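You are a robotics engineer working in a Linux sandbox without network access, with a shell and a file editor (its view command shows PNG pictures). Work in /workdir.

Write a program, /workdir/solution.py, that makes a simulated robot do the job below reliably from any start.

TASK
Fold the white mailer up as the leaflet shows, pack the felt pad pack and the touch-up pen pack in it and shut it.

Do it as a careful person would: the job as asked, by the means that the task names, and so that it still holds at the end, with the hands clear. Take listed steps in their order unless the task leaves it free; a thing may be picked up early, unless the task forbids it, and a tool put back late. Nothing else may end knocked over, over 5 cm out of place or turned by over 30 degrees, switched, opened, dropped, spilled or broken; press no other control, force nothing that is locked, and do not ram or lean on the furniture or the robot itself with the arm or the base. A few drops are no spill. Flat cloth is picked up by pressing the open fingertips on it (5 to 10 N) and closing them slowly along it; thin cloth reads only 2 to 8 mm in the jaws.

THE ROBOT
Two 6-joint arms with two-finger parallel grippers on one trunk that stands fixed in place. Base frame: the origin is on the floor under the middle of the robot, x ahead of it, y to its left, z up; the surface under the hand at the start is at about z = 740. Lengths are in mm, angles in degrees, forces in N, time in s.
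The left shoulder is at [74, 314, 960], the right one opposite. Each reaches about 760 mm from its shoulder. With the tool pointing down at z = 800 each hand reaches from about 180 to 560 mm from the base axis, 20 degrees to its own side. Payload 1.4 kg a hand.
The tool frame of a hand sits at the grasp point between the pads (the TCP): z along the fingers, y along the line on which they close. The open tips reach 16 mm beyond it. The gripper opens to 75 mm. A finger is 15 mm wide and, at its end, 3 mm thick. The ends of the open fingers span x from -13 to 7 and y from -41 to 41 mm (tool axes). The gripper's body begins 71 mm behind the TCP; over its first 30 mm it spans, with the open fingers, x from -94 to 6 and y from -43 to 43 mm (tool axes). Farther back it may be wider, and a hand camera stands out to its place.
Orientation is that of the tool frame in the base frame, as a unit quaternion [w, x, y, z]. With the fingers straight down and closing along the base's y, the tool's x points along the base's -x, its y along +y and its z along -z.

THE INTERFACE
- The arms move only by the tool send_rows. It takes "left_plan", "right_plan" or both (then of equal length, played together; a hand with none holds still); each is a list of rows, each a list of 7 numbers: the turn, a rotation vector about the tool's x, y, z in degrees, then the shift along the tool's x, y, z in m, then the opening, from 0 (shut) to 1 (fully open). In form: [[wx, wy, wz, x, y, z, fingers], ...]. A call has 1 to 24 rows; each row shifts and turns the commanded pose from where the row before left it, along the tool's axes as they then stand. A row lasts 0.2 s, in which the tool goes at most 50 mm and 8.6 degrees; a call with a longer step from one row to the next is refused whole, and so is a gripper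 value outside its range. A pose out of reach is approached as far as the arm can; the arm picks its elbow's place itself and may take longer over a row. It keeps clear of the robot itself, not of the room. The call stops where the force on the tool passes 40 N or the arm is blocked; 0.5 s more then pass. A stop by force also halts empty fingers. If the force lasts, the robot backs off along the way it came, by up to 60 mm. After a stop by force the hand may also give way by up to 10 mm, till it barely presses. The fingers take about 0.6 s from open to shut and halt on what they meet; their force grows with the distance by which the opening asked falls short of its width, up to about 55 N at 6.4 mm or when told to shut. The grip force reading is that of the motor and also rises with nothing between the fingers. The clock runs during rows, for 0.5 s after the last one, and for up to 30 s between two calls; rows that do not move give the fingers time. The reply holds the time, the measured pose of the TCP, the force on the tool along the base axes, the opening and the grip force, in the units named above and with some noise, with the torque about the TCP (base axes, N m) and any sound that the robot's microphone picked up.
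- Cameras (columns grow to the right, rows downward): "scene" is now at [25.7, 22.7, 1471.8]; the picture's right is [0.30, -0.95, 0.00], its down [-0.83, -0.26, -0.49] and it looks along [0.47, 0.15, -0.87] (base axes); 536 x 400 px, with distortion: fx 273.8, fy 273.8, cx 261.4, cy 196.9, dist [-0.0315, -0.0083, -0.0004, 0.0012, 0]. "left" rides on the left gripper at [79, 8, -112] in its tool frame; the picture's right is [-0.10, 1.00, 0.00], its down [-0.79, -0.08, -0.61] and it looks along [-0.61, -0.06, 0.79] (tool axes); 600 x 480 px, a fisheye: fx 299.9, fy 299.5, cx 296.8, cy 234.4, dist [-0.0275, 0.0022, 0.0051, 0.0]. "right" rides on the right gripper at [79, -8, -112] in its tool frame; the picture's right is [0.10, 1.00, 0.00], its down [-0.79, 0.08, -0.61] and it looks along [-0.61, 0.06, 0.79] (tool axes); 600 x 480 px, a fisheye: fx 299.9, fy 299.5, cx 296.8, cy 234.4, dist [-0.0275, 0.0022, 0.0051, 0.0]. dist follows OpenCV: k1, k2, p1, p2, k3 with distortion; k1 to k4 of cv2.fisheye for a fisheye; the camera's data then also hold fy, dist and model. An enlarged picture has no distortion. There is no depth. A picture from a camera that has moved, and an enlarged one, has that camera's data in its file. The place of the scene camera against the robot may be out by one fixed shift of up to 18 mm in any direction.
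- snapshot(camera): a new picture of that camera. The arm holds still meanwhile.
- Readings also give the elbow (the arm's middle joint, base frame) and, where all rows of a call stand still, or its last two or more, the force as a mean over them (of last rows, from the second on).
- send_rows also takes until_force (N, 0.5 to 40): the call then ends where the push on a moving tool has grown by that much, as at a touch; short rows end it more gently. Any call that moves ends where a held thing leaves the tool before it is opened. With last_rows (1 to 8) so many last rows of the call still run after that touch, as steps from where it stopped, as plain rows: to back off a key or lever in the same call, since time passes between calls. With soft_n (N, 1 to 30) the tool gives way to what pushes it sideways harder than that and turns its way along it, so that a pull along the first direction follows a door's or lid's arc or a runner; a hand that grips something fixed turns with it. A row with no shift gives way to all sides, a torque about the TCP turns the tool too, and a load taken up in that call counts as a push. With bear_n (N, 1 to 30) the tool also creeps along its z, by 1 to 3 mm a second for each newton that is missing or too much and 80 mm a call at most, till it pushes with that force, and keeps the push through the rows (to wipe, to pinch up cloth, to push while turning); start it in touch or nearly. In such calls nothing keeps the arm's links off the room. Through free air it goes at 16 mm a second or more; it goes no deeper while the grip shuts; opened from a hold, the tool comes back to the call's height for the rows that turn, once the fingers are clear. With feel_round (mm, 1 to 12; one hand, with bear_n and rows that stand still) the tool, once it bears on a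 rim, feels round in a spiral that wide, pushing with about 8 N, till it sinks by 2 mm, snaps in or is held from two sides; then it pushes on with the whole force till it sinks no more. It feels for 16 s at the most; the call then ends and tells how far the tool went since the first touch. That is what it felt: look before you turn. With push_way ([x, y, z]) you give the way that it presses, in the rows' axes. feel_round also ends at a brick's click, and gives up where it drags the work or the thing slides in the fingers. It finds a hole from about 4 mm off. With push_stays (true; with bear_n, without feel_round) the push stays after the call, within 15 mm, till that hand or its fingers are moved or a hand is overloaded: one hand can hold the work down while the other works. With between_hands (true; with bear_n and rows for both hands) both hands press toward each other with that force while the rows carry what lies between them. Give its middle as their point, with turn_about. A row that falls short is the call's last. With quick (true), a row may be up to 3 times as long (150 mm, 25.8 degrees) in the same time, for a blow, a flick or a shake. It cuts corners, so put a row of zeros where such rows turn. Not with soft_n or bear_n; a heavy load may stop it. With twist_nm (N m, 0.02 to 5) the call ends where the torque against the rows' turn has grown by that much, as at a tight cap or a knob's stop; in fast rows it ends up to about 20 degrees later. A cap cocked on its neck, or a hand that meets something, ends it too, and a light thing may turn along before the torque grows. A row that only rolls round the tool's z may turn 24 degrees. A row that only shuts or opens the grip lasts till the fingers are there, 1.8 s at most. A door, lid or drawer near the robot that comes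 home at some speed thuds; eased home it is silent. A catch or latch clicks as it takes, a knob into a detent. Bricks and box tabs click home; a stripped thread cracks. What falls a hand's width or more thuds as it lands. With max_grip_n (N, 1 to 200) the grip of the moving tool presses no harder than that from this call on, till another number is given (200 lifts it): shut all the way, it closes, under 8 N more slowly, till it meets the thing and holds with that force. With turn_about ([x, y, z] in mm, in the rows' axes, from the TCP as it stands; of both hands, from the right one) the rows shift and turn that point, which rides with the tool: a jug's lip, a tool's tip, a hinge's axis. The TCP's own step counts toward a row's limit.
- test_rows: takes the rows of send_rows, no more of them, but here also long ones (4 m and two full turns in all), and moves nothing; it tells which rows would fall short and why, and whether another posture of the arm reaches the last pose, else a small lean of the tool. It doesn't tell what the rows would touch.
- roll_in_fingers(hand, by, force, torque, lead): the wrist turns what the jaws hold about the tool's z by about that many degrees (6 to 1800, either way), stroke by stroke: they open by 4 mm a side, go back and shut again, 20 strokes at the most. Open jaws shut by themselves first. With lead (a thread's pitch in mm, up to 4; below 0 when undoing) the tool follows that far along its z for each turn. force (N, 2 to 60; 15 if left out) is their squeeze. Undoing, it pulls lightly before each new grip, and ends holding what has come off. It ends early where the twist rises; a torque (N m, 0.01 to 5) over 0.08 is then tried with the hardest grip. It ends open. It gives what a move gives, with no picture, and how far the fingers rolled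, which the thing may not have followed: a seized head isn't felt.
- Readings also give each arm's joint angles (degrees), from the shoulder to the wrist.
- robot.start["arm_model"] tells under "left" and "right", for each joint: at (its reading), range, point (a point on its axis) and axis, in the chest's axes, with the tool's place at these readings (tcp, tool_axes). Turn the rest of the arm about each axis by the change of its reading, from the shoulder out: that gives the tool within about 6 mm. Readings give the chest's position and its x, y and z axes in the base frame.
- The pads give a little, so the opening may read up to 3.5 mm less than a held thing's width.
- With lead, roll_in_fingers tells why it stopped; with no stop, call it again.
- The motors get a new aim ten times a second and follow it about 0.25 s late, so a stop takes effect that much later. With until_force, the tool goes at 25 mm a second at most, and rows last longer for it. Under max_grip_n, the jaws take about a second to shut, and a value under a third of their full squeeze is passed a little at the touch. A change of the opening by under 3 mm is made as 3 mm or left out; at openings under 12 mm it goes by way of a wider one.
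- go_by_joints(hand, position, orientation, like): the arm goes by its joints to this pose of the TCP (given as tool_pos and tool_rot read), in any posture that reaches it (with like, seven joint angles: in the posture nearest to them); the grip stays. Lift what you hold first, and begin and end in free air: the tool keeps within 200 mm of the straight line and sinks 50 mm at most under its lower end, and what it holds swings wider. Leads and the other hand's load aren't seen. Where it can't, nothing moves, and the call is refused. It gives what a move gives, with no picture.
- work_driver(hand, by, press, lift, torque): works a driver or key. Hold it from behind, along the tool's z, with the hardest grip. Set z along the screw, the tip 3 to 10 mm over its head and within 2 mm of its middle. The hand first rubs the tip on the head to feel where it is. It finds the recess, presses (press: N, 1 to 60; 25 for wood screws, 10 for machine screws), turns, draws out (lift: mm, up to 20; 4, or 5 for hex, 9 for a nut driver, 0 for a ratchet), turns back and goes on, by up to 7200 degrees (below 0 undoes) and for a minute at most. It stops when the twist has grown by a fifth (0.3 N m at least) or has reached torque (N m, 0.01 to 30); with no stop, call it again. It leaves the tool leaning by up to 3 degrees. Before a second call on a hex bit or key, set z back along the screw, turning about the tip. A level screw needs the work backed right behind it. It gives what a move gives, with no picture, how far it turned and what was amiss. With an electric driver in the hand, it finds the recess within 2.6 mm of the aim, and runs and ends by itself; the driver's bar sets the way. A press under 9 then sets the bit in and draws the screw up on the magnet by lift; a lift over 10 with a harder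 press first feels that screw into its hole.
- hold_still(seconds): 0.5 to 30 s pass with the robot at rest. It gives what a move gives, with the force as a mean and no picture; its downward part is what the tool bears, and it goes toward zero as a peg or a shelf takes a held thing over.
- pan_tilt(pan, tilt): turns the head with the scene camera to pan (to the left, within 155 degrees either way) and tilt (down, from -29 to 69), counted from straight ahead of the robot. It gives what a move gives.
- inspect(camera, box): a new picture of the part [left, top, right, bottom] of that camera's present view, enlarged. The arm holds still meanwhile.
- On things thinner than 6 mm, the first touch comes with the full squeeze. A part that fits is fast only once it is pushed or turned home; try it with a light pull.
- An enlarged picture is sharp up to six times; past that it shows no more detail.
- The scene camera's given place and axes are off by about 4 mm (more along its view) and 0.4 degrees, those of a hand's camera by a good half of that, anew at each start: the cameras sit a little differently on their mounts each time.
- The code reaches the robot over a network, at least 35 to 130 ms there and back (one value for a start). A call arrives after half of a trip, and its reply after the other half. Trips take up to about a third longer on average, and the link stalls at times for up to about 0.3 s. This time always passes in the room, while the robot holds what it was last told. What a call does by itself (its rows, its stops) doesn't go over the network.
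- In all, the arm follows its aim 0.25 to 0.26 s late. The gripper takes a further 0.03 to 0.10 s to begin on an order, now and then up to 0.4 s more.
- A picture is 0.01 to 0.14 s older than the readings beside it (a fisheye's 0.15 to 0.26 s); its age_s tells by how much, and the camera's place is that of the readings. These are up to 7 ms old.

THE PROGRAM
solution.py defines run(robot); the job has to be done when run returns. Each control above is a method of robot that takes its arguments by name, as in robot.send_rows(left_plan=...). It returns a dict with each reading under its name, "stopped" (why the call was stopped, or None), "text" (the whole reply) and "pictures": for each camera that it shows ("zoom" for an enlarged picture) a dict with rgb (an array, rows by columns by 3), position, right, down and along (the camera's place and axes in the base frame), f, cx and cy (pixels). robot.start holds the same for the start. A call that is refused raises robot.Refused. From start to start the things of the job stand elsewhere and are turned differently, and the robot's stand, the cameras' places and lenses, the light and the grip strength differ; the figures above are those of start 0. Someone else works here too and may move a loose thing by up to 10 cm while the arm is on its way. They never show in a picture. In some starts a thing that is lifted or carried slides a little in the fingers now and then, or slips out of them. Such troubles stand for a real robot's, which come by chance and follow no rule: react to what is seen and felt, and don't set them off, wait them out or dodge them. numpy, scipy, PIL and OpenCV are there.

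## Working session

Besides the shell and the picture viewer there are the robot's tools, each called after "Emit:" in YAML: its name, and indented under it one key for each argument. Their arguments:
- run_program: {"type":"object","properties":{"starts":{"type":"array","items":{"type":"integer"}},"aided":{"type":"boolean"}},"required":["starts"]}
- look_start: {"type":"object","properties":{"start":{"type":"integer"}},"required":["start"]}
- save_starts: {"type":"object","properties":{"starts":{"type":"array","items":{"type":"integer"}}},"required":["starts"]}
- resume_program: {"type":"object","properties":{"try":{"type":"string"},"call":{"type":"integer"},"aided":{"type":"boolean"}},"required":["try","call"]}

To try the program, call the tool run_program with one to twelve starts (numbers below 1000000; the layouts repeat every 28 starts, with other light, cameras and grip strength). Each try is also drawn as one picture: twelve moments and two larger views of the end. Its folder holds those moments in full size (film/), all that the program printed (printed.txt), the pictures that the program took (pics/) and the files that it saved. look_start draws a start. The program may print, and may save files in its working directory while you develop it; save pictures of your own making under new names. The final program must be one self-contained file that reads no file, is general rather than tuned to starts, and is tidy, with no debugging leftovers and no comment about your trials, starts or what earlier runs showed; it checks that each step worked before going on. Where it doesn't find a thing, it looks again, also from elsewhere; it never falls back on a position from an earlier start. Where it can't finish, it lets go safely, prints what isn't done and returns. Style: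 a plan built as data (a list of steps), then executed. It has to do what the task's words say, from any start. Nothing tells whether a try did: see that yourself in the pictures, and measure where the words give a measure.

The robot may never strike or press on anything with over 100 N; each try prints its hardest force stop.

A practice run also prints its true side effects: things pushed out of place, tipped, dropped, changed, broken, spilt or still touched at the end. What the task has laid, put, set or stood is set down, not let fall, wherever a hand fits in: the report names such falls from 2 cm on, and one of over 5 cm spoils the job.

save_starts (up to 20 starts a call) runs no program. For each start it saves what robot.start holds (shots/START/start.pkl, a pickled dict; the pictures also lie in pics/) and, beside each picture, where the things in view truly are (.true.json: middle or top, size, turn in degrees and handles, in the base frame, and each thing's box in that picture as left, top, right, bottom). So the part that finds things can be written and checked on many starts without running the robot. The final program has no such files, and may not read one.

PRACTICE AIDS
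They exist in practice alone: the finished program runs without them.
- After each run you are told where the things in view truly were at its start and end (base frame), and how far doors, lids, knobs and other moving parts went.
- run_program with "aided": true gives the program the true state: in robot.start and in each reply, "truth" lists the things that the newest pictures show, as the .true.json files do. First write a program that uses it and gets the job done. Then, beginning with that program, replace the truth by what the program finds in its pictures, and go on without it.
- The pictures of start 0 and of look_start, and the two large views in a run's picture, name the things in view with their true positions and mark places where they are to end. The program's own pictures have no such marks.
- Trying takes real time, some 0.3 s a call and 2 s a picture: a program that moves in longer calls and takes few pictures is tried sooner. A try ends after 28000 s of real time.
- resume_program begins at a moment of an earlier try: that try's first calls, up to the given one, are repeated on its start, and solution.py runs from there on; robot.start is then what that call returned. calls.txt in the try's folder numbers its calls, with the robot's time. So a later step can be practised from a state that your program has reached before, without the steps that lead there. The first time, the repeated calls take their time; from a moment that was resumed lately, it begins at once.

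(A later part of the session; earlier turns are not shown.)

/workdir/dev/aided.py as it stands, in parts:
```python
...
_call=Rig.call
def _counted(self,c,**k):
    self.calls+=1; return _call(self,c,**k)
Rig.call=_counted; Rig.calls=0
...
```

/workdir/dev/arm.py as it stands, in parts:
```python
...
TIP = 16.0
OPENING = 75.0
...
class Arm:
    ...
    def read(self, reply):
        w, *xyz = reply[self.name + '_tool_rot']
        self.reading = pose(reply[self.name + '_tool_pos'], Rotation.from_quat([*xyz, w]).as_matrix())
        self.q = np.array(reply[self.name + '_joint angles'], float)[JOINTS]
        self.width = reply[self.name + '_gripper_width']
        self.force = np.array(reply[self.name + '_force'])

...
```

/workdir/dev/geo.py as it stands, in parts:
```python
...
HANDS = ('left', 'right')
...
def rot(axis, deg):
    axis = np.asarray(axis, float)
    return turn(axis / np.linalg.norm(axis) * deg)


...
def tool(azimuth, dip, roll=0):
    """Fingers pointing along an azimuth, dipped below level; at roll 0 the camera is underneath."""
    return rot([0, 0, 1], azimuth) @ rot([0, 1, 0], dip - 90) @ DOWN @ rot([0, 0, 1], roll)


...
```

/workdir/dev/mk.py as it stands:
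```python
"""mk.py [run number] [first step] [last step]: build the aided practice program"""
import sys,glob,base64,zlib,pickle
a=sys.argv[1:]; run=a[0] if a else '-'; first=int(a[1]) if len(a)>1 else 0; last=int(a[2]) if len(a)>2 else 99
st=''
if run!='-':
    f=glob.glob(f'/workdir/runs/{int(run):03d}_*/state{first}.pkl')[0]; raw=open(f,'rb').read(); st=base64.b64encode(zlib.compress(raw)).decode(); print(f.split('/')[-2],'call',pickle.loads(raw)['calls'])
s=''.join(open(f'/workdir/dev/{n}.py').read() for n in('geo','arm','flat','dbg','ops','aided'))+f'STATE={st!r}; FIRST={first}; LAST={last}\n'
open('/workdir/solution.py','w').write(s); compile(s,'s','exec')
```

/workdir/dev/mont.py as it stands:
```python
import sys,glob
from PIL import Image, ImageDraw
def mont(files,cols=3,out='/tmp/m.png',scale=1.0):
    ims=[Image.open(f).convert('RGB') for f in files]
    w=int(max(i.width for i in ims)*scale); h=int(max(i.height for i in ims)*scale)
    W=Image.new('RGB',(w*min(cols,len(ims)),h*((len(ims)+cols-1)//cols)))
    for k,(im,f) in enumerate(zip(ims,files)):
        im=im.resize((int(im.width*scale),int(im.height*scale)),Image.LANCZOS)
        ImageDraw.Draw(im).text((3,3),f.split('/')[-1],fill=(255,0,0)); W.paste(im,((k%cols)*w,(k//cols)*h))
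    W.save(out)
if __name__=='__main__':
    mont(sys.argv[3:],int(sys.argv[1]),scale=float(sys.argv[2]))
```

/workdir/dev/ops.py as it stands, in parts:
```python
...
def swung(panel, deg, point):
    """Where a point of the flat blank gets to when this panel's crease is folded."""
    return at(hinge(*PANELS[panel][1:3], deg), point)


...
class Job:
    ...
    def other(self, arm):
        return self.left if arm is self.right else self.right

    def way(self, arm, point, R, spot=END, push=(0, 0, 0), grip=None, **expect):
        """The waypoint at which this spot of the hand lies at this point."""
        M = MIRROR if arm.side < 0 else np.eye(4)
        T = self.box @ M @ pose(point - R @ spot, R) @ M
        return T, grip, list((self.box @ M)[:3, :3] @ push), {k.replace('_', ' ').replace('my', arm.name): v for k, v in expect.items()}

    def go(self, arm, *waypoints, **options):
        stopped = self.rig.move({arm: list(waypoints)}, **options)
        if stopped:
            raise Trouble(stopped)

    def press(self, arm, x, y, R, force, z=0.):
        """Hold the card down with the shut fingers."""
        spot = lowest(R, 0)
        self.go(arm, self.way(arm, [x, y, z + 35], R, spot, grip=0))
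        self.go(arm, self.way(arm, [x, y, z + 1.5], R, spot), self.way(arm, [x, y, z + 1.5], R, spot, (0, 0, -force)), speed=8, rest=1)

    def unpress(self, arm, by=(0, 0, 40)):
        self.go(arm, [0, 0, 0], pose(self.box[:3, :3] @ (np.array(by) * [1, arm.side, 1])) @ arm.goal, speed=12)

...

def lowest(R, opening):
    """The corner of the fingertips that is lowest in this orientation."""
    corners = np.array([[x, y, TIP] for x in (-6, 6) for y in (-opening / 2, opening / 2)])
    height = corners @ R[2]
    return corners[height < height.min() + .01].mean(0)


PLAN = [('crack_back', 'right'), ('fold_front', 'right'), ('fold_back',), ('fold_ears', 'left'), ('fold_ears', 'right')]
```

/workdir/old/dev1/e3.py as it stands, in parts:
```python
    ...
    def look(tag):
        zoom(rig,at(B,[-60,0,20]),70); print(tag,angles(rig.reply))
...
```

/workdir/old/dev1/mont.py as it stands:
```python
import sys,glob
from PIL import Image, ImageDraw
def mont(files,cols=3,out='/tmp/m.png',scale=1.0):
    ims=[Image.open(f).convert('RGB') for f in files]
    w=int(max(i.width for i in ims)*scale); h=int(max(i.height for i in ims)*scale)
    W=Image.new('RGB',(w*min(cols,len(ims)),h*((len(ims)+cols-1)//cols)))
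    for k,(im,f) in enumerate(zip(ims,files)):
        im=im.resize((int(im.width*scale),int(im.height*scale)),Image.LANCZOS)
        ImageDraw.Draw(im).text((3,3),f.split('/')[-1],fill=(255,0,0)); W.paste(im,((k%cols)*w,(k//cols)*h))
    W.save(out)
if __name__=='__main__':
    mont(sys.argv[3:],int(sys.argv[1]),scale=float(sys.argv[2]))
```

```bash
cd /workdir; cat old/f5.py; for r in 028 029 030 031 032; do echo "--- $r"; head -c 1500 runs/${r}_start6/printed.txt; done
```

```text
def run(robot):
    rig=Rig(robot); L,R=rig.left,rig.right; B=true_box(robot.start)
    calibrate(rig,B)
    Rb=B[:3,:3]; yaw=np.degrees(np.arctan2(Rb[1,1],Rb[0,1])); K='left outer wall'
    def look(tag):
        zoom(rig,at(B,[-110,0,20]),60); print(tag,fine(rig.reply),truth(rig.reply).get('white mailer',{}).get('centre'))
    def ang(): return truth(rig.reply).get(K,{'now':0})['now']
    RR=tool(yaw+90,48,0); oR=(6,0,16)
    def RL(lean): return rot(Rb[:,1],-lean)@tool(yaw,90,0)
    o=np.array([0,37.5,16.]); Y=-25
    def flap(a,m,r,off):
        return at(panel_poses(B,{'outerL':a,'topL':m/2,'innerL':m/2})['innerL'],[-158-r,Y,-off])
    rig.move({R:[pose(at(B,[150,0,120]),RR)],L:[(tip(at(B,[-222,Y,90]),RL(3),o),75),tip(at(B,[-222,Y,10]),RL(3),o)]},rest=2); settle(rig); sight(rig,L,B)
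    rig.move({R:[(tip(at(B,[84,Y,30]),RR,oR),0),tip(at(B,[84,Y,1.5]),RR,oR),[0,0,-24]]},rest=2)
    F=Rb@[7,0,0]
    rig.move({L:[tip(at(B,[-219,Y,-1.4]),RL(3),o),[0,0,-2]]},speed=4,rest=1)
    rig.move({L:[tip(at(B,[-213,Y,-1.4]),RL(3),o),list(F+[0,0,-2])]},speed=2,rest=2); look(f'{at(inv(B)@L.now,o)} {L.force}')
    def pt(m,r,off):
        a=np.radians(m); return at(B,[-152-r*np.cos(a)-off*np.sin(a),Y,r*np.sin(a)-off*np.cos(a)])
    def V(m,k=1): return (tip(pt(m,61,1.4),RL(3),o),list(k*Rb@rot([0,1,0],m*.8)@[np.interp(m,[0,20,45],[7,6,4]),0,0]))
    for mm in ((3,8,14,20),(28,36,44),(52,60,68,76,84)):
        rig.move({L:[V(m) for m in mm]},speed=5,rest=2); print('   ',at(inv(B)@L.now,o),L.force,fine(rig.reply))
    rig.move({L:[V(74,.5),V(62,0),V(50,0),tip(pt(40,78,0),RL(3),o)]},speed=5,rest=2); look('off')
    def tot(): th=truth(rig.reply); return sum(th.get(k,{'now':0})['now'] for k in ('left outer wall','left wall top','left inner wall'))
    if tot()<10: return
    o=np.array([0,0,16.])
    def W(m,f=2.5,r=46): 
        a=np.radians(m); return (tip(pt(m,r,3.5),RL(np.interp(m,[30,150],[52,20])),o),list(Rb@[f*np.sin(a),0,f*np.cos(a)]))
    rig.move({L:[tip(pt(0,130,-60),RL(30),o),(tip(pt(0,80,-10),RL(52),o),0),W(10,0)]},speed=12)
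    now=10
    for top in (60,80,100,120,140,160):
        rig.move({L:[W(a) for a in np.arange(now,top,8)]+[W(top)]},speed=6,rest=2)
        look(f'top {top} {L.force}'); s=''
        if top==120:
            rig.call('hold_still',seconds=20); print('  held',fine(rig.reply),L.force)
        now=top
        for k in range(9):
            if now<30: break
            now-=12
            rig.move({L:[W(now,0)]},speed=7,rest=1); s+=' | '+fine(rig.reply)
            if tot()>now+12: break
        rig.call('hold_still',seconds=10); print(s,' later',fine(rig.reply))
    rig.move({L:[pose([0,60,80])@L.goal],R:[[0,0,0],pose([0,-60,80])@R.goal]})
--- 028
cal l 306 0.95 [-2.3  1.6 -0.2] [-0.3  0.5  0.2]
[-208.9  -25.7   -1.7] [-2.4  6.6  0.6]  [450.0, -18.0, 742.0]
    [-208.2  -25.8   15.3] [-1.4  5.2  0.3] liw=4 low=4 lwt=4
    [-205.2  -25.8   27.9] [ 1.   4.3 -0.1] liw=8 low=6 lwt=8
    [-199.9  -25.6   42.5] [-0.2  3.6  0. ] liw=11 low=11 lwt=12
 liw=11 low=11 lwt=12 [450.0, -19.0, 741.0]
   [-167.   -25.7   58.4] [-1.8  4.4  2.3] liw=15 lwt=59 [450.0, -19.0, 741.0]
   [-128.8  -22.3   74.6] [-1.8  1.8  0.2] liw=1 lwt=27 [450.0, -19.0, 742.0]
   [-88.2 -23.9  85.7] [-2.5  1.1 -0.3] liw=1 lwt=27 [450.0, -18.0, 742.0]
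   [-48.5 -25.1  73.7] [-1.8  0.7  0.8] liw=1 lwt=27 [450.0, -18.0, 742.0]
 back 84 66 liw=1 lwt=27
 back 77 56 liw=1 lwt=27
 back 70 45 liw=1 lwt=27
 back 62 33 liw=1 lwt=27
 back 55 20 liw=1 lwt=27
 back 45 10 liw=1 lwt=27
later liw=1 lwt=27 [450.0, -18.0, 742.0]
--- 029
cal l 309 0.97 [-2.5  1.6 -0.3] [-0.2  0.6  0.2]
[-208.9  -24.5   -1.6] [-2.9  6.8  0.8]  [450.0, -18.0, 742.0]
    [-208.2  -24.6   14.4] [-0.1  3.3 -0.8] liw=4 low=4 lwt=4
    [-205.5  -24.7   27.8] [1.  5.1 0.5] liw=7 low=7 lwt=8
    [-200.1  -25.    42.2] [0.  3.  0.1] liw=11 low=10 lwt=12
   [-199.1  -25.7   30.3] [-2.  10.3  4.7] liw=17 lwt=16 [450.0, -19.0, 741.0]
top 60 [ 1.7 11.6  5.4] liw=15 lwt=13 [450.0, -19.0, 741.0]
 | liw=16 lwt=16 | liw=13 lwt=13 | liw=10 lwt=10  later liw=10 lwt=10
top 80 [-1.4 14.6  7.8] liw=22 lwt=15 [450.0, -19.0, 741.0]
 | liw=18 lwt=13 | liw=17 lwt=12 | liw=17 lwt=13 | liw=14 lwt=11 | liw=11 lwt=7  later liw=10 lwt=7
top 100 [-1.8 16.4 10.7] liw=27 lwt=12 [449.0, -19.0, 742.0]
  held liw=31 lwt=9 [-1.  14.6 10.9]
 | liw=29 lwt=6 | liw=25 lwt=6 | liw=23 lwt=6 | liw=14 lwt=5 | liw=14 lwt=5 | liw=14 lwt=5  later liw=14 lwt=5
top 120 [-2.   0.7  0.2] liw=14 lwt=5 [450.0, -20.0, 742.0]
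 | liw=14 lwt=5 | liw=14 lwt=5 | liw=14 lwt=5 | liw=14 lwt=5 | liw=14 lwt=5 | liw=14 lwt=5 | liw=14 lwt=5 | liw=14 lwt=5  later liw=14 lwt=5
top 140 [-1.6  0.9  0.5] liw=14 lwt=5 [450.0, -20.0, 742.0]
 | liw=14 lwt=5 | liw=14 lwt=5 | liw=14 lwt=5 | liw=14 lwt=5 | liw=14 lwt=5 | liw=14 lwt=5 | liw=14 lwt=5 | liw=14 lwt=5 | liw=14 lwt=5  later liw=14 lwt=5
top 160 [-0.5  1.3  0.2] liw=14 lwt=5 [450.0, -19.0, 742.0]
 | liw=14 lwt=5 | liw=14 lwt=5 | liw=14 lwt=5 | liw=14 lwt=5 | liw=14 lwt=5 | liw=14 lwt=5 | liw=14 lwt=5 | liw=14 lwt=5 | liw=14 lwt=5  later liw=14 --- 030
cal l 311 0.97 [-2.   1.8 -0.2] [-0.1  0.4  0.3]
[-209.4  -24.8   -1.8] [0.2 5.3 0.5]  [450.0, -18.0, 742.0]
    [-208.   -24.5   18.1] [-0.8  4.7 -0.2] liw=5 low=5 lwt=5
    [-200.5  -25.1   40.4] [-0.7  5.5  1.6] liw=12 low=9 lwt=12
    [-183.5  -25.4   55.6] [-1.7  3.1  1.7] liw=15 low=5 lwt=37
off liw=-1 lwt=14 [450.0, -18.0, 742.0]
--- 031
cal l 308 0.97 [-2.4  2.4  0.1] [-0.2  0.6  0.3]
[-209.3  -26.2   -1.2] [-2.9  6.5  1.1]  [450.0, -18.0, 742.0]
    [-208.2  -26.1   18.9] [-1.2  4.5  0.2] liw=5 low=5 lwt=5
    [-201.3  -26.1   39.3] [-0.5  4.5  0. ] liw=11 low=9 lwt=12
    [-158.6  -23.9   57.7] [-0.7  0.7  0.1] lwt=23
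off lwt=23 [450.0, -18.0, 742.0]
top 60 [ 0.5  2.5 -1.2] liw=7 low=8 lwt=39 [450.0, -18.0, 742.0]
 | liw=5 low=6 lwt=32 | liw=4 low=4 lwt=28 | liw=3 low=1 lwt=25  later liw=3 low=1 lwt=25
top 80 [ 1.5  2.4 -0.9] liw=10 low=12 lwt=50 [450.0, -18.0, 742.0]
 | liw=7 low=10 lwt=39 | liw=6 low=8 lwt=34 | liw=5 low=5 lwt=31 | liw=4 low=3 lwt=28 | liw=3 low=1 lwt=24  later liw=3 low=1 lwt=24
top 100 [0.9 2.8 0.6] liw=12 low=13 lwt=72 [450.0, -18.0, 742.0]
 | liw=7 low=11 lwt=56 | liw=6 low=9 lwt=48 rbe=1 rfe=1 row=1 | liw=5 low=7 lwt=45 rbe=1 rfe=1 row=1 | liw=4 low=4 lwt=41 rbe=1 rfe=1 row=1 | liw=3 low=2 lwt=36 rbe=1 rfe=1 row=1 | liw=3 low=1 lwt=35 rbe=1 rfe=1 row=1  later liw=3 low=1 lwt=35 rbe=1 rfe=1 row=1
top 120 [-1.4  2.2  1.2] liw=10 low=7 lwt=103 rbe=1 rfe=1 row=1 [450.0, -18.0, 742.0]
  held liw=10 low=7 lwt=104 rbe=1 rfe=1 row=1 [-0.4  1.7  0.2]
 | liw=7 low=4 lwt=92 rbe=1 rfe=1 row=1 | liw=6 low=4 lwt=81 rbe=1 rfe=1 row=1 | liw=4 low=4 lwt=71 rbe=1 rfe=1 row=1 | liw=3 low=2 lwt=64 rbe=1 rfe=1 row=1 | liw=3 low=1 lwt=60 rbe=1 rfe=1 row=1 | liw=3 low=1 lwt=60 rbe=1 rfe=1 row=1  later liw=3 low=1 lwt=60 rbe=1 rfe=1 row=1
top 140 [-1.2  2.2  1.2] liw=8 low=2 lwt=129 rbe=1 rfe=1 row=1 [450.--- 032
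== 0 crack_back [] call 19
stopped: row 16 (row 16: the arm would meet the other arm; short by 5.0 mm and 0.0 degrees)
TROUBLE row 16 (row 16: the arm would meet the other arm; short by 5.0 mm and 0.0 degrees)
  27 end: back=24 front=6 @455,-18,763 y7 t24 | l[-52.  42.  76.]F[-5. -0. -0.] r[88. 15. -4.]F[-2. -3. 25.]
```

```bash
cd /workdir/dev; python3 - <<'E'
s=open('ops.py').read()
s=s.replace('''

def lowest(R, opening):''','''
    def flap_way(self, arm, y, z, lean, opening=0, finger=0, force=(0, 0), x=-8, **expect):
        """finger: 1 for the outer fingertip, -1 for the inner one, 0 for the middle between them"""
        return self.way(arm, [x, y, z], rot(X, -lean) @ tool(0, 64), (6, finger * opening / 2, TIP), (0, *force), opening, **expect)

    def lift_flap(self, arm):
        holder = self.other(arm)
        self.unpress(holder, (0, 30, 70))
        self.go(arm, self.flap_way(arm, 200, 120, 20), self.flap_way(arm, 228, 50, 4, OPENING, 1, x=-25))
        self.go(holder, self.way(holder, [-15, 60, 100], tool(-88, 62)))
        self.press(holder, -15, 30, tool(-88, 62), 24)

        def edge(y, z, force=(0, 0), **expect):
            return self.flap_way(arm, y, z, 4, OPENING, 1, force, -25, **expect)
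        self.go(arm, edge(222, 10), rest=1)
        self.go(arm, edge(218, -1.4), edge(218, -1.4, (0, -3)), speed=4, rest=1)
        self.go(arm, edge(213, -1.4, (-7, -3)), speed=2, rest=2)
        self.log('touch')

        def raised(a, share=1.):
            point, force = rot(X, a) @ [0, 61, -1.4], rot(X, .8 * a) @ [0, -share * np.interp(a, [0, 20, 45], [7, 6, 4]), 0]
            return edge(152 + point[1], point[2], force[1:], my_top=a)
        self.go(arm, *[raised(a) for a in (3, 8, 14, 20, 28, 36, 44)], speed=5, rest=1)
        self.log('lift')
        self.go(arm, *[raised(a) for a in (52, 60, 68)], speed=5, rest=1)
        self.log('lift')
        self.go(arm, raised(58, .5), raised(48, 0), edge(225, 50, my_top=20), speed=6, rest=1)
        self.look()

    def roll_flap(self, arm):
        def peg(a, r, lean, force=0., **expect):
            _, y, z = swung('left outer', a, [0, 93 + r, 0])
            return self.flap_way(arm, y, z, lean, force=(rot(X, a) @ [0, 0, force])[1:], **expect)
        self.go(arm, self.flap_way(arm, 245, 45, 30), self.flap_way(arm, 228, 9, 58), self.flap_way(arm, 180, 7, 58, my_top=45), speed=12)
        self.log('under')
        self.go(arm, *[peg(a, 80, np.interp(a, [10, 100], [58, 45]), 1.5, my_outer=a - 8) for a in range(15, 96, 10)], speed=8, rest=1)
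        self.log('up', True)
        self.go(arm, self.flap_way(arm, 72, 78, 35, force=(-2, -1), my_outer=90, my_top=55), self.flap_way(arm, 58, 70, 18, force=(-1.5, -2), my_top=75),
                self.flap_way(arm, 52, 60, 0, force=(0, -3), my_top=90), speed=5, rest=1)
        self.log('over', True)
        self.go(arm, self.flap_way(arm, 52, 60, 0, 52, -1, (0, -3)), speed=5, rest=1)
        self.log('open')
        self.go(arm, self.flap_way(arm, 52, 46, 0, 50, -1, (0, -3), my_inner=22), self.flap_way(arm, 58, 32, 0, 38, -1, (0, -2), my_inner=45),
                self.flap_way(arm, 68, 22, 0, 27, -1, (0, -1), my_inner=65), speed=4, rest=1)
        self.log('down', True)
        self.go(arm, self.flap_way(arm, 89, 20, 0, 0, my_inner=90), rest=6, max_grip_n=20)
        print(self.rig.reply['text'][-500:])
        self.log('pinch', True)
        self.go(arm, self.flap_way(arm, 89, 20, 0, 30), self.flap_way(arm, 89, 85, 0, 30), speed=10, rest=1)
        self.look()


def lowest(R, opening):''')
s=s.replace("('fold_ears', 'right')]","('fold_ears', 'right'),\n        ('lift_flap', 'right'), ('roll_flap', 'right'), ('lift_flap', 'left'), ('roll_flap', 'left')]")
open('ops.py','w').write(s)
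E
python3 dry.py 5 8 459 -32 6; python3 dry.py 5 8 440 60 0
```

```text
5 lift_flap ['right'] row 680
   line 170 rows 717-727: Lm5/tuck:4@721 
   line 182 rows 743-756: Lm5/tuck:4@743 
   line 184 rows 757-763: Lm5/tuck:4@757 
   line 186 rows 764-774: Lm5/tuck:4@764 
6 roll_flap ['right'] row 774
   line 193 rows 775-790: Lm5/tuck:4@775 
   line 195 rows 791-810: Lm5/tuck:4@791 Rfinger+/right inner:5@793 
   line 197 rows 811-822: Lm5/Rbody:-24@821 Lm5/Rm5:-14@821 Lm5/Rcarriage+:-6@821 Lbracket/Rbracket:-3@821 Lm5/Rlug:-3@821 
   line 200 rows 823-829: Lm5/Rbody:-22@823 Lm5/Rm5:-12@823 Lm5/Rcarriage+:-6@823 Lm5/Rbracket:-2@823 Lm5/Rlug:1@823 
   line 202 rows 830-841: Lm5/Rm5:-14@837 Lm5/Rbody:-6@830 Lcarriage-/Rcarriage+:-5@833 Lcarriage-/Rfinger+:-1@833 Rfinger-/right outer:0@840 
   line 205 rows 842-849: Lm5/Rm5:-10@842 Rtip-/right front ear:-6@843 Rtip-/right outer:-6@843 Rfinger-/right top:-6@843 Rtip+/right inner:-4@843 
.8, 4.2, 0.0, 94.3, 81.2, 90.5, -31.5]
left_elbow: [93.0, 320.9, 1223.2]
right_tool_pos: [309.6, -124.5, 952.8]
right_tool_rot: [0.0, -0.003, 1.0, 0.003]
right_force: [-0.3, -0.4, 0.6]
right_moment: [0.01, 0.0, -0.01]
right_gripper_width: 75.1
right_grasp_force: 0.0
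right_joint angles: [30.7, 15.3, 0.0, 93.3, 71.2, 89.7, 30.5]
right_elbow: [137.0, -254.0, 1215.1]
chest position: [-0.1, -0.2, 960.0]
chest axes: [[1.0, 0.0004, 0.0], [-0.0004, 1.0, 0.0], [0.0, 0.0, 1.0]]
head pan, tilt: [4.5, 59.4]
   line 208 rows 850-859: Lm5/Rm5:-6@850 Lm5/Rbody:2@857 Rfinger-/right outer:2@850 Rfinger-/right top:2@850 Rfinger-/right front ear:2@850 
7 lift_flap ['left'] row 859
   line 167 rows 860-867: Lm5/Rbody:2@860 Lm5/Rcarriage+:4@860 
   line 168 rows 868-886: Lm5/tuck:5@868 
   line 170 rows 902-905: Rm5/tuck:2@905 
   line 170 rows 906-916: Rm5/tuck:-5@910 
   line 182 rows 932-945: Rm5/tuck:-5@932 
   line 184 rows 946-952: Rm5/tuck:-5@946 
   line 186 rows 953-963: Rm5/tuck:-5@953 
8 roll_flap ['left'] row 963
   line 193 rows 964-979: Rm5/tuck:-5@964 
   line 195 rows 980-999: Rm5/tuck:-5@980 Lfinger-/left inner:5@982 
   line 197 rows 1000-1011: Lm5/Rbracket:-28@1010 Lm5/Rj4:-25@1010 Lbody/Rbody:-10@1010 Lm5/Rfore:-10@1010 Lbody/Rm5:-6@1010 
   line 200 rows 1012-1018: Lm5/Rbracket:-25@1012 Lm5/Rj4:-22@1012 Lbody/Rbody:-7@1012 Lm5/Rfore:-6@1012 Lbody/Rm5:-2@1012 
   line 202 rows 1019-1030: Lm5/Rbracket:-11@1026 Lm5/Rj4:-10@1026 Rm5/tuck:-5@1019 Lcarriage-/Rcarriage+:-5@1022 Lm5/Rm5:-4@1027 
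   line 205 rows 1031-1038: Ltip+/left front ear:-6@1032 Ltip+/left outer:-6@1032 Lfinger+/left top:-6@1032 Rm5/tuck:-5@1031 Ltip-/left inner:-4@1032 
.8, 4.2, 0.0, 94.3, 81.2, 90.5, -31.5]
left_elbow: [93.0, 320.9, 1223.2]
right_tool_pos: [309.6, -124.5, 952.8]
right_tool_rot: [0.0, -0.003, 1.0, 0.003]
right_force: [-0.3, -0.4, 0.6]
right_moment: [0.01, 0.0, -0.01]
right_gripper_width: 75.1
right_grasp_force: 0.0
right_joint angles: [30.7, 15.3, 0.0, 93.3, 71.2, 89.7, 30.5]
right_elbow: [137.0, -254.0, 1215.1]
chest position: [-0.1, -0.2, 960.0]
chest axes: [[1.0, 0.0004, 0.0], [-0.0004, 1.0, 0.0], [0.0, 0.0, 1.0]]
head pan, tilt: [4.5, 59.4]
   line 208 rows 1039-1048: Lm5/Rbracket:1@1039 Lfinger+/left outer:2@1039 Lfinger+/left top:2@1039 Lfinger+/left front ear:2@1039 Lm5/Rj4:3@1041 
rows 1048
5 lift_flap ['right'] row 681
   line 170 rows 714-717: Lm5/tuck:6@717 
   line 170 rows 718-728: Lm5/tuck:-5@722 
   line 182 rows 744-757: Lm5/tuck:-5@744 
   line 184 rows 758-764: Lm5/tuck:-5@758 
   line 186 rows 765-775: Lm5/tuck:-5@765 
6 roll_flap ['right'] row 775
   line 193 rows 776-791: Lm5/tuck:-5@776 
   line 195 rows 792-811: Lm5/tuck:-5@792 Rfinger+/right inner:5@794 
   line 197 rows 812-823: Lbracket/Rm5:-22@822 Lm5/Rbody:-10@822 Lm5/tuck:-5@812 Lj4/Rbracket:-4@822 Lbody/Rcarriage+:-2@822 
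   line 200 rows 824-830: Lbracket/Rm5:-20@824 Lm5/Rbody:-7@824 Lbody/Rcarriage+:-2@824 Lj4/Rbracket:0@824 Lbody/Rfinger+:2@824 
   line 202 rows 831-842: Lm5/Rm5:-7@841 Lcarriage-/Rcarriage+:-5@834 Lm5/tuck:-5@831 Lcarriage-/Rfinger+:-1@834 Rfinger-/right outer:0@841 
   line 205 rows 843-850: Rtip-/right front ear:-6@844 Rfinger-/right outer:-6@844 Rfinger-/right top:-6@844 Lm5/tuck:-5@843 Rtip+/right inner:-4@844 
.8, 4.2, 0.0, 94.3, 81.2, 90.5, -31.5]
left_elbow: [93.0, 320.9, 1223.2]
right_tool_pos: [309.6, -124.5, 952.8]
right_tool_rot: [0.0, -0.003, 1.0, 0.003]
right_force: [-0.3, -0.4, 0.6]
right_moment: [0.01, 0.0, -0.01]
right_gripper_width: 75.1
right_grasp_force: 0.0
right_joint angles: [30.7, 15.3, 0.0, 93.3, 71.2, 89.7, 30.5]
right_elbow: [137.0, -254.0, 1215.1]
chest position: [-0.1, -0.2, 960.0]
chest axes: [[1.0, 0.0004, 0.0], [-0.0004, 1.0, 0.0], [0.0, 0.0, 1.0]]
head pan, tilt: [4.5, 59.4]
   line 208 rows 851-860: Lm5/Rm5:-2@851 Rfinger-/right outer:2@851 Rfinger-/right top:2@851 Rfinger-/right front ear:2@851 Rfinger+/right inner:3@851 
7 lift_flap ['left'] row 860
   line 168 rows 869-887: Lm5/tuck:-4@869 
   line 170 rows 907-917: Rm5/tuck:2@911 
   line 182 rows 933-946: Rm5/tuck:2@933 
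   line 184 rows 947-953: Rm5/tuck:2@947 
   line 186 rows 954-964: Rm5/tuck:2@954 
8 roll_flap ['left'] row 964
   line 193 rows 965-980: Rm5/tuck:2@965 
   line 195 rows 981-1000: Rm5/tuck:2@981 Lfinger-/left inner:5@983 
   line 197 rows 1001-1012: Lbody/Rm5:-22@1011 Lbody/Rbody:-10@1011 Lbody/Rbracket:-8@1011 Lbracket/Rj4:-4@1011 Lbody/Rlug:-3@1011 
   line 200 rows 1013-1019: Lbody/Rm5:-19@1013 Lbody/Rbody:-7@1013 Lbody/Rbracket:-4@1013 Lbody/Rlug:-0@1013 Lcarriage-/Rcarriage+:0@1018 
   line 202 rows 1020-1031: Lm5/Rm5:-18@1028 Lcarriage-/Rcarriage+:-5@1023 Lcarriage-/Rbody:-2@1022 Lcarriage-/Rfinger+:-2@1024 Lfinger+/left outer:0@1030 
   line 205 rows 1032-1039: Lm5/Rm5:-14@1032 Ltip+/left front ear:-6@1033 Ltip+/left outer:-6@1033 Lfinger+/left top:-6@1033 Ltip-/left inner:-4@1033 
.8, 4.2, 0.0, 94.3, 81.2, 90.5, -31.5]
left_elbow: [93.0, 320.9, 1223.2]
right_tool_pos: [309.6, -124.5, 952.8]
right_tool_rot: [0.0, -0.003, 1.0, 0.003]
right_force: [-0.3, -0.4, 0.6]
right_moment: [0.01, 0.0, -0.01]
right_gripper_width: 75.1
right_grasp_force: 0.0
right_joint angles: [30.7, 15.3, 0.0, 93.3, 71.2, 89.7, 30.5]
right_elbow: [137.0, -254.0, 1215.1]
chest position: [-0.1, -0.2, 960.0]
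chest axes: [[1.0, 0.0004, 0.0], [-0.0004, 1.0, 0.0], [0.0, 0.0, 1.0]]
head pan, tilt: [4.5, 59.4]
   line 208 rows 1040-1049: Lm5/Rm5:-11@1040 Lfinger+/left outer:2@1040 Lfinger+/left top:2@1040 Lfinger+/left front ear:2@1040 Lfinger-/left inner:3@1040 
rows 1049
```

```bash
cd /workdir/dev; python3 - <<'E'
s=open('ops.py').read()
s=s.replace("""        self.go(holder, self.way(holder, [-15, 60, 100], tool(-88, 62)))
        self.press(holder, -15, 30, tool(-88, 62), 24)
""","""        self.go(holder, self.flap_way(holder, 50, 100, 26, x=-12))
        self.press(holder, -12, 20, rot(X, -26) @ tool(0, 66), 24)
""").replace("        print(self.rig.reply['text'][-500:])\n","")
open('ops.py','w').write(s)
s=open('aided.py').read()
s=s.replace("""    self.calls+=1; return _call(self,c,**k)""","""    self.calls+=1; r=_call(self,c,**k)
    for key in r:
        if any(w in key for w in('sound','heard','micro')): print('  ',self.calls,key,r[key])
    extra=set(r)-KNOWN
    if extra: KNOWN.update(extra); print('   new keys',{k:str(r[k])[:80] for k in extra})
    return r
KNOWN={h+k for h in HANDS for k in('_tool_pos','_tool_rot','_force','_moment','_gripper_width','_grasp_force','_joint angles','_elbow')}|{'time','text','stopped','pictures','truth','chest position','chest axes','head pan, tilt'}""")
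open('aided.py','w').write(s)
E
python3 dry.py 5 8 459 -32 6; python3 dry.py 5 8 440 60 0
```

```text
5 lift_flap ['right'] row 680
   line 170 rows 725-735: Lbody/left front ear:-2@729 Lbody/front:6@729 
   line 182 rows 751-764: Lbody/left front ear:-2@751 Lbody/front:6@751 
   line 184 rows 765-771: Lbody/left front ear:-2@765 Lbody/front:6@765 
   line 186 rows 772-782: Lbody/left front ear:-2@772 Lbody/front:6@772 
6 roll_flap ['right'] row 782
   line 193 rows 783-798: Lbody/left front ear:-2@783 Lbody/front:6@783 
   line 195 rows 799-818: Lbody/left front ear:-2@799 Rfinger+/right inner:5@801 Lbody/front:6@799 
   line 197 rows 819-830: Lbody/left front ear:-2@819 Lm5/Rbracket:0@829 Lbody/front:6@819 
   line 200 rows 831-837: Lm5/Rbracket:4@831 
   line 202 rows 838-849: Lbody/left front ear:-2@838 Rfinger-/right outer:0@848 Rfinger-/right top:0@848 Rfinger-/right front ear:1@848 Lbody/front:6@838 
   line 205 rows 850-857: Rtip-/right front ear:-6@851 Rtip-/right outer:-6@851 Rfinger-/right top:-6@851 Rtip+/right inner:-4@851 Lbody/left front ear:-2@850 
   line 207 rows 858-867: Rfinger-/right outer:2@858 Rfinger-/right top:2@858 Rfinger-/right front ear:2@858 Rfinger+/right inner:3@858 
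7 lift_flap ['left'] row 867
   line 168 rows 876-890: Lcarriage+/left front ear:3@876 
   line 170 rows 900-910: Rbody/right outer:-4@904 Rbody/right top:-4@904 Rbody/right front ear:-2@904 Rbody/right inner:-1@904 Rbody/front:6@904 
   line 182 rows 926-939: Rbody/right outer:-4@926 Rbody/right top:-4@926 Rbody/right front ear:-2@926 Rbody/right inner:-1@926 Rbody/front:6@926 
   line 184 rows 940-946: Rbody/right outer:-4@940 Rbody/right top:-4@940 Rbody/right front ear:-2@940 Rbody/right inner:-1@940 Rbody/front:6@940 
   line 186 rows 947-957: Rbody/right outer:-4@947 Rbody/right top:-4@947 Rbody/right front ear:-2@947 Rbody/right inner:-1@947 Rbody/front:6@947 
8 roll_flap ['left'] row 957
   line 193 rows 958-973: Rbody/right outer:-4@958 Rbody/right top:-4@958 Rbody/right front ear:-2@958 Rbody/right inner:-1@958 Rbody/front:6@958 
   line 195 rows 974-993: Rbody/right outer:-4@974 Rbody/right top:-4@974 Rbody/right front ear:-2@974 Rbody/right inner:-1@974 Lfinger-/left inner:5@976 
   line 197 rows 994-1005: Rbody/right outer:-4@994 Rbody/right top:-4@994 Rbody/right front ear:-2@994 Rbody/right inner:-1@994 Lm5/Rm5:-1@1004 
   line 200 rows 1006-1012: Lm5/Rm5:3@1006 
   line 202 rows 1013-1024: Rbody/right outer:-4@1013 Rbody/right top:-4@1013 Rbody/right front ear:-2@1013 Rbody/right inner:-1@1013 Lfinger+/left outer:0@1023 
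   line 205 rows 1025-1032: Ltip+/left front ear:-6@1026 Ltip+/left outer:-6@1026 Lfinger+/left top:-6@1026 Ltip-/left inner:-4@1026 Rbody/right outer:-4@1025 
   line 207 rows 1033-1042: Lfinger+/left outer:2@1033 Lfinger+/left top:2@1033 Lfinger+/left front ear:2@1033 Lfinger-/left inner:3@1033 
rows 1042
5 lift_flap ['right'] row 681
   line 170 rows 726-736: Lbody/left front ear:-2@730 Lbody/front:6@730 
   line 182 rows 752-765: Lbody/left front ear:-2@752 Lbody/front:6@752 
   line 184 rows 766-772: Lbody/left front ear:-2@766 Lbody/front:6@766 
   line 186 rows 773-783: Lbody/left front ear:-2@773 Lbody/front:6@773 
6 roll_flap ['right'] row 783
   line 193 rows 784-799: Lbody/left front ear:-2@784 Lbody/front:6@784 
   line 195 rows 800-819: Lbody/left front ear:-2@800 Rfinger+/right inner:5@802 Lbody/front:6@800 
   line 197 rows 820-831: Lbody/left front ear:-2@820 Lm5/Rm5:-1@830 Lbody/front:6@820 
   line 200 rows 832-838: Lm5/Rm5:2@832 
   line 202 rows 839-850: Lbody/left front ear:-2@839 Rfinger-/right outer:0@849 Rfinger-/right top:0@849 Rfinger-/right front ear:1@849 Lbody/front:6@839 
   line 205 rows 851-858: Rtip-/right front ear:-6@852 Rfinger-/right outer:-6@852 Rfinger-/right top:-6@852 Rtip+/right inner:-4@852 Lbody/left front ear:-2@851 
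   line 207 rows 859-868: Rfinger-/right outer:2@859 Rfinger-/right top:2@859 Rfinger-/right front ear:2@859 Rfinger+/right inner:3@859 
7 lift_flap ['left'] row 868
   line 168 rows 877-891: Lcarriage+/left front ear:3@877 
   line 170 rows 901-911: Rbody/right outer:-4@905 Rbody/right top:-4@905 Rbody/right front ear:-2@905 Rbody/right inner:-1@905 Rbody/front:6@905 
   line 182 rows 927-940: Rbody/right outer:-4@927 Rbody/right top:-4@927 Rbody/right front ear:-2@927 Rbody/right inner:-1@927 Rbody/front:6@927 
   line 184 rows 941-947: Rbody/right outer:-4@941 Rbody/right top:-4@941 Rbody/right front ear:-2@941 Rbody/right inner:-1@941 Rbody/front:6@941 
   line 186 rows 948-958: Rbody/right outer:-4@948 Rbody/right top:-4@948 Rbody/right front ear:-2@948 Rbody/right inner:-1@948 Rbody/front:6@948 
8 roll_flap ['left'] row 958
   line 193 rows 959-974: Rbody/right outer:-4@959 Rbody/right top:-4@959 Rbody/right front ear:-2@959 Rbody/right inner:-1@959 Rbody/front:6@959 
   line 195 rows 975-994: Rbody/right outer:-4@975 Rbody/right top:-4@975 Rbody/right front ear:-2@975 Rbody/right inner:-1@975 Lfinger-/left inner:5@977 
   line 197 rows 995-1006: Rbody/right outer:-4@995 Rbody/right top:-4@995 Rbody/right front ear:-2@995 Rbody/right inner:-1@995 Lbracket/Rm5:3@1005 
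   line 202 rows 1014-1025: Rbody/right outer:-4@1014 Rbody/right top:-4@1014 Rbody/right front ear:-2@1014 Rbody/right inner:-1@1014 Lfinger+/left outer:0@1024 
   line 205 rows 1026-1033: Ltip+/left front ear:-6@1027 Ltip+/left outer:-6@1027 Lfinger+/left top:-6@1027 Ltip-/left inner:-4@1027 Rbody/right outer:-4@1026 
   line 207 rows 1034-1043: Lfinger+/left outer:2@1034 Lfinger+/left top:2@1034 Lfinger+/left front ear:2@1034 Lfinger-/left inner:3@1034 
rows 1043
```

```bash
cd /workdir/dev; sed -i 's/self.flap_way(holder, 50, 100, 26, x=-12)/self.flap_way(holder, 40, 100, 20, x=-12)/; s/self.press(holder, -12, 20, rot(X, -26) @ tool(0, 66), 24)/self.press(holder, -12, 22, rot(X, -19) @ tool(0, 68), 24)/' ops.py; python3 dry.py 5 6 459 -32 6 | cut -c1-150; python3 mk.py 40 5 7
```

```text
5 lift_flap ['right'] row 680
   line 170 rows 724-734: Lbody/left front ear:4@728 Lfinger-/lid:5@728 
   line 182 rows 750-763: Lbody/left front ear:4@750 Lfinger-/lid:5@750 
   line 184 rows 764-770: Lbody/left front ear:4@764 Lfinger-/lid:5@764 
   line 186 rows 771-781: Lbody/left front ear:4@771 Lfinger-/lid:5@771 
6 roll_flap ['right'] row 781
   line 193 rows 782-797: Lbody/left front ear:4@782 Lfinger-/lid:5@782 
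   line 195 rows 798-817: Lbody/left front ear:4@798 Rfinger+/right inner:5@800 Lfinger-/lid:5@798 
   line 197 rows 818-829: Lm5/Rbody:-15@828 Lm5/Rbracket:-15@828 Lm5/Rm5:-10@828 Lbody/left front ear:4@818 Lfinger-/lid:5@818 
   line 200 rows 830-836: Lm5/Rbracket:-13@830 Lm5/Rbody:-11@830 Lm5/Rm5:-7@830 
   line 202 rows 837-848: Lm5/Rm5:0@844 Rfinger-/right outer:0@847 Rfinger-/right top:0@847 Rfinger-/right front ear:1@847 Lm5/Rbracket:4@841 
   line 205 rows 849-856: Rtip-/right front ear:-6@850 Rtip-/right outer:-6@850 Rfinger-/right top:-6@850 Rtip+/right inner:-4@850 Lbody/left front ea
   line 207 rows 857-866: Rfinger-/right outer:2@857 Rfinger-/right top:2@857 Rfinger-/right front ear:2@857 Rfinger+/right inner:3@857 
rows 866
040_start6 call 99
```

```bash
cd /workdir/dev; python3 - <<'E'
s=open('ops.py').read()
a=s.index("        self.go(arm, self.flap_way(arm, 72, 78, 35"); b=s.index("        self.log('down', True)\n        self.go(arm, self.flap_way(arm, 89")
s=s[:a]+"""        self.go(arm, self.flap_way(arm, 72, 78, 28, force=(-2, -1), my_outer=90, my_top=50), self.flap_way(arm, 72, 78, 26, 46, -1, (-2, -1)), speed=5, rest=1)
        self.log('open')
        self.go(arm, self.flap_way(arm, 60, 70, 20, 52, -1, (-1.5, -2), my_top=75), self.flap_way(arm, 53, 59, 14, 52, -1, (0, -3), my_top=90), speed=5, rest=1)
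        self.log('over', True)
        self.go(arm, self.flap_way(arm, 53, 46, 10, 48, -1, (0, -3), my_inner=22), self.flap_way(arm, 58, 32, 6, 39, -1, (0, -2), my_inner=45),
                self.flap_way(arm, 68, 22, 3, 27, -1, (0, -1), my_inner=65), speed=4, rest=1)
"""+s[b:]
s=s.replace("self.press(holder, -12, 22, rot(X, -19) @ tool(0, 68), 24)","self.press(holder, -12, 20, rot(X, -20) @ tool(0, 68), 24)")
open('ops.py','w').write(s)
E
python3 dry.py 6 6 459 -32 6 | cut -c1-150; python3 mk.py 40 5 7
```

```text
6 roll_flap ['right'] row 781
   line 193 rows 782-797: Lbody/left front ear:3@782 Lfinger-/lid:6@782 
   line 195 rows 798-817: Lbody/left front ear:3@798 Rfinger+/right inner:5@800 Lfinger-/lid:6@798 
   line 197 rows 818-827: Lbody/left front ear:3@818 Lfinger-/lid:6@818 
   line 199 rows 828-834: Lbody/left front ear:3@828 Lfinger-/lid:6@828 
   line 201 rows 835-844: Rfinger-/right outer:2@843 Rfinger-/right top:2@843 Rfinger-/right front ear:3@843 Lbody/left front ear:3@835 Lfinger-/lid:6
   line 204 rows 845-852: Rtip-/right front ear:-6@846 Rtip-/right outer:-6@846 Rtip-/right top:-6@846 Rfinger+/right inner:-4@846 Lbody/left front ea
   line 206 rows 853-862: Rfinger-/right outer:2@853 Rfinger-/right top:2@853 Rfinger-/right front ear:2@853 Rfinger+/right inner:3@853 
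rows 862
040_start6 call 99
```

Emit:
resume_program:
  try: "040_start6"
  call: 99
  aided: true

```text
start 6: the program ran to its end; ended at 297 s after 28 calls; force stops 0; side effects: ck box is still touched; picture: runs/041_start6/film.png
truly, at the start (base frame, mm): white mailer middle [450.0, -18.0, 741.0], turned -83.0 degrees; felt pad pack middle [523.0, -311.0, 748.0], turned -80.0 degrees; white mailer inside top [454.0, -18.0, 743.0], turned -83.0 degrees; touch-up pen pack middle [541.0, 303.0, 748.0], turned -81.0 degrees; white mailer right front ear middle [385.0, -139.0, 741.0], turned to -0.0 degrees (shut 90.0, open 0.0); white mailer front wall middle [370.0, -28.0, 741.0], turned to 0.0 degrees (shut 90.0, open 0.0); white mailer right outer wall middle [464.0, -140.0, 741.0], turned to -0.0 degrees (shut 90.0, open 0.0); white mailer right wall top middle [468.0, -172.0, 741.0], turned to -0.0 degrees (shut 90.0, open 0.0); white mailer right inner wall middle [472.0, -203.0, 741.0], turned to -0.0 degrees (shut 90.0, open 0.0); white mailer left front ear middle [359.0, 84.0, 741.0], turned to -0.0 degrees (shut 90.0, open 0.0); white mailer right back ear middle [542.0, -121.0, 741.0], turned to 0.0 degrees (shut 90.0, open 0.0); white mailer back wall middle [530.0, -9.0, 741.0], turned to -0.0 degrees (shut 90.0, open 0.0); white mailer left outer wall middle [436.0, 103.0, 741.0], turned to -0.0 degrees (shut 90.0, open 0.0); white mailer left wall top middle [432.0, 135.0, 741.0], turned to -0.0 degrees (shut 90.0, open 0.0); white mailer left back ear middle [516.0, 102.0, 741.0], turned to 0.0 degrees (shut 90.0, open 0.0); white mailer right lid wing middle [621.0, -102.0, 741.0], turned to 0.0 degrees (shut 90.0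, open 0.0)
truly, at the end (base frame, mm): white mailer middle [459.0, -32.0, 741.0], turned -84.0 degrees; felt pad pack middle [523.0, -311.0, 748.0], turned -80.0 degrees; white mailer inside top [463.0, -32.0, 743.0], turned -84.0 degrees; touch-up pen pack middle [541.0, 303.0, 748.0], turned -81.0 degrees; white mailer right inner wall middle [471.0, -140.0, 810.0], turned to 57.7 degrees (shut 90.0, open 0.0); white mailer front wall middle [402.0, -39.0, 770.0], turned to 77.9 degrees (shut 90.0, open 0.0); white mailer right wall top middle [474.0, -162.0, 789.0], turned to 34.7 degrees (shut 90.0, open 0.0); white mailer left front ear middle [413.0, 59.0, 773.0], turned to 75.0 degrees (shut 90.0, open 0.0); white mailer right front ear middle [434.0, -130.0, 773.0], turned to 79.2 degrees (shut 90.0, open 0.0); white mailer back wall middle [516.0, -26.0, 770.0], turned to 78.0 degrees (shut 90.0, open 0.0); white mailer left back ear middle [484.0, 67.0, 773.0], turned to 76.0 degrees (shut 90.0, open 0.0); white mailer right outer wall middle [472.0, -144.0, 764.0], turned to 49.9 degrees (shut 90.0, open 0.0); white mailer right back ear middle [505.0, -123.0, 773.0], turned to 76.4 degrees (shut 90.0, open 0.0); white mailer right lid wing middle [545.0, -126.0, 847.0], turned to 0.2 degrees (shut 90.0, open 0.0); white mailer left outer wall middle [446.0, 90.0, 741.0], turned to 0.0 degrees (shut 90.0, open 0.0); white mailer lid middle [533.0, -24.0, 847.0], turned to -0.8 degrees (shut 90.0, open 0.0)
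truly, parts that move: white mailer right front ear turns from 90 (shut) to 0 (open) degrees: -0 at the start, -17 to 150.5 on the way, 79.2 at the end; white mailer front wall turns from 90 (shut) to 0 (open) degrees: 0 at the start, 0 to 142.4 on the way, 77.9 at the end; white mailer right outer wall turns from 90 (shut) to 0 (open) degrees: -0 at the start, -0 to 90.5 on the way, 49.9 at the end; white mailer right wall top turns from 90 (shut) to 0 (open) degrees: -0 at the start, -0 to 64.6 on the way, 34.7 at the end; white mailer right inner wall turns from 90 (shut) to 0 (open) degrees: -0 at the start, -0 to 112.9 on the way, 57.7 at the end; white mailer left front ear turns from 90 (shut) to 0 (open) degrees: -0 at the start, -17 to 142.5 on the way, 75 at the end; white mailer right back ear turns from 90 (shut) to 0 (open) degrees: 0 at the start, -25.5 to 143.3 on the way, 76.4 at the end; white mailer back wall turns from 90 (shut) to 0 (open) degrees: -0 at the start, -0 to 146.9 on the way, 78 at the end
== 5 lift_flap ['right'] call 99
   new keys {"left joints allow a turn about the tool's z of": '[80.0, -160.0]'}
   new keys {"right joints allow a turn about the tool's z of": '[110.0, -120.0]'}
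   new keys {'left_mean force': '[-1.62, 2.88, 26.09]', 'right_mean force': '[-0.47, -6.03, 0.71]'}
  107 touch: back=78 front=77 lbe=76 lfe=75 lw=14 rbe=75 rfe=79 @459,-32,741 y6 t0 | l[-12.9  27.4  -4. ]F[-2.  3. 26.] r[ -25.  -171.1    2.8]F[ 0. -6.  1.]
  108 lift: back=78 front=77 lbe=76 lfe=75 rbe=75 rfe=79 ri=11 ro=10 rt=11 @459,-32,741 y6 t0 | l[-12.9  27.4  -4. ]F[-2.  3. 25.] r[ -24.4 -163.    43.4]F[ 0. -4.  0.]
  109 lift: back=78 front=77 lbe=76 lfe=75 rbe=75 rfe=79 ri=15 ro=4 rt=41 @459,-32,741 y6 t0 | l[-12.8  27.4  -4. ]F[-2.  3. 26.] r[ -24.6 -144.2   57.5]F[ 2. -3.  0.]
   new keys {'4.86 times; it has an f, cx and cy of its own': ''}
   new keys {'3.34 times; it has an f, cx and cy of its own': ''}
  look [459.2 -32. ] front=77 back=78 lfe=75 lbe=76 lw=14 rfe=79 rbe=75 rt=16
== 6 roll_flap ['right'] call 113
  114 under: back=78 front=77 lbe=76 lfe=75 lw=14 rbe=75 rfe=79 ri=3 ro=4 rt=22 @459,-32,741 y6 t0 | l[-13.3  27.6  -3.9]F[-2.  3. 25.] r[  -2.3 -185.5    8. ]F[ 2. -2. -2.]
  116 up: back=77 front=77 lbe=76 lfe=75 rbe=88 rfe=88 ri=5 ro=84 rt=28 @459,-32,741 y6 t0 | l[-13.3  27.6  -3.9]F[-2.  3. 26.] r[ -1.4 -88.   83. ]F[-1. -2.  1.]
  117 open: back=77 front=77 lbe=76 lfe=75 rbe=91 rfe=91 ri=10 ro=90 rt=37 @459,-32,741 y6 t0 | l[-13.3  27.6  -3.9]F[-1.  4. 25.] r[ -0.6 -88.   75.2]F[-1. -1.  2.]
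  119 over: back=77 front=77 lbe=76 lfe=75 rbe=94 rfe=94 ri=30 ro=90 rt=61 @459,-32,741 y6 t0 | l[-13.2  27.5  -3.9]F[-1.  3. 25.] r[ -1.4 -79.2  56.2]F[-2. -2.  4.]
  121 down: back=78 front=77 lbe=76 lfe=75 rbe=89 rfe=89 ri=88 ro=88 rt=65 @459,-32,741 y6 t0 | l[-13.2  27.5  -3.9]F[-3.  4. 26.] r[  0.4 -79.9  27.4]F[-2. -0.  3.]
  123 pinch: back=78 front=78 lbe=76 lfe=75 rbe=89 rfe=89 ri=113 ro=90 rt=60 @459,-32,741 y6 t0 | l[-13.2  27.5  -3.9]F[-1.  3. 25.] r[  0.7 -86.1  26. ]F[1. 0. 5.]
  look [459.2 -32. ] front=78 back=78 lfe=75 lbe=76 lw=14 rfe=79 rbe=76 ro=50 rt=35 ri=58
== end call 127
```

```bash
cd /workdir/runs/041_start6/pics; ls | tail -18 | grep png | tr '\n' ' '; python3 ../../../dev/mont.py 2 0.9 $(ls *zoom.png | tail -7 | head -4)
```

```text
143_zoom.png 144_zoom.png 147_zoom.png 151_zoom.png 153_zoom.png 155_zoom.png 157_zoom.png 158_zoom.png 159_zoom.png 
```

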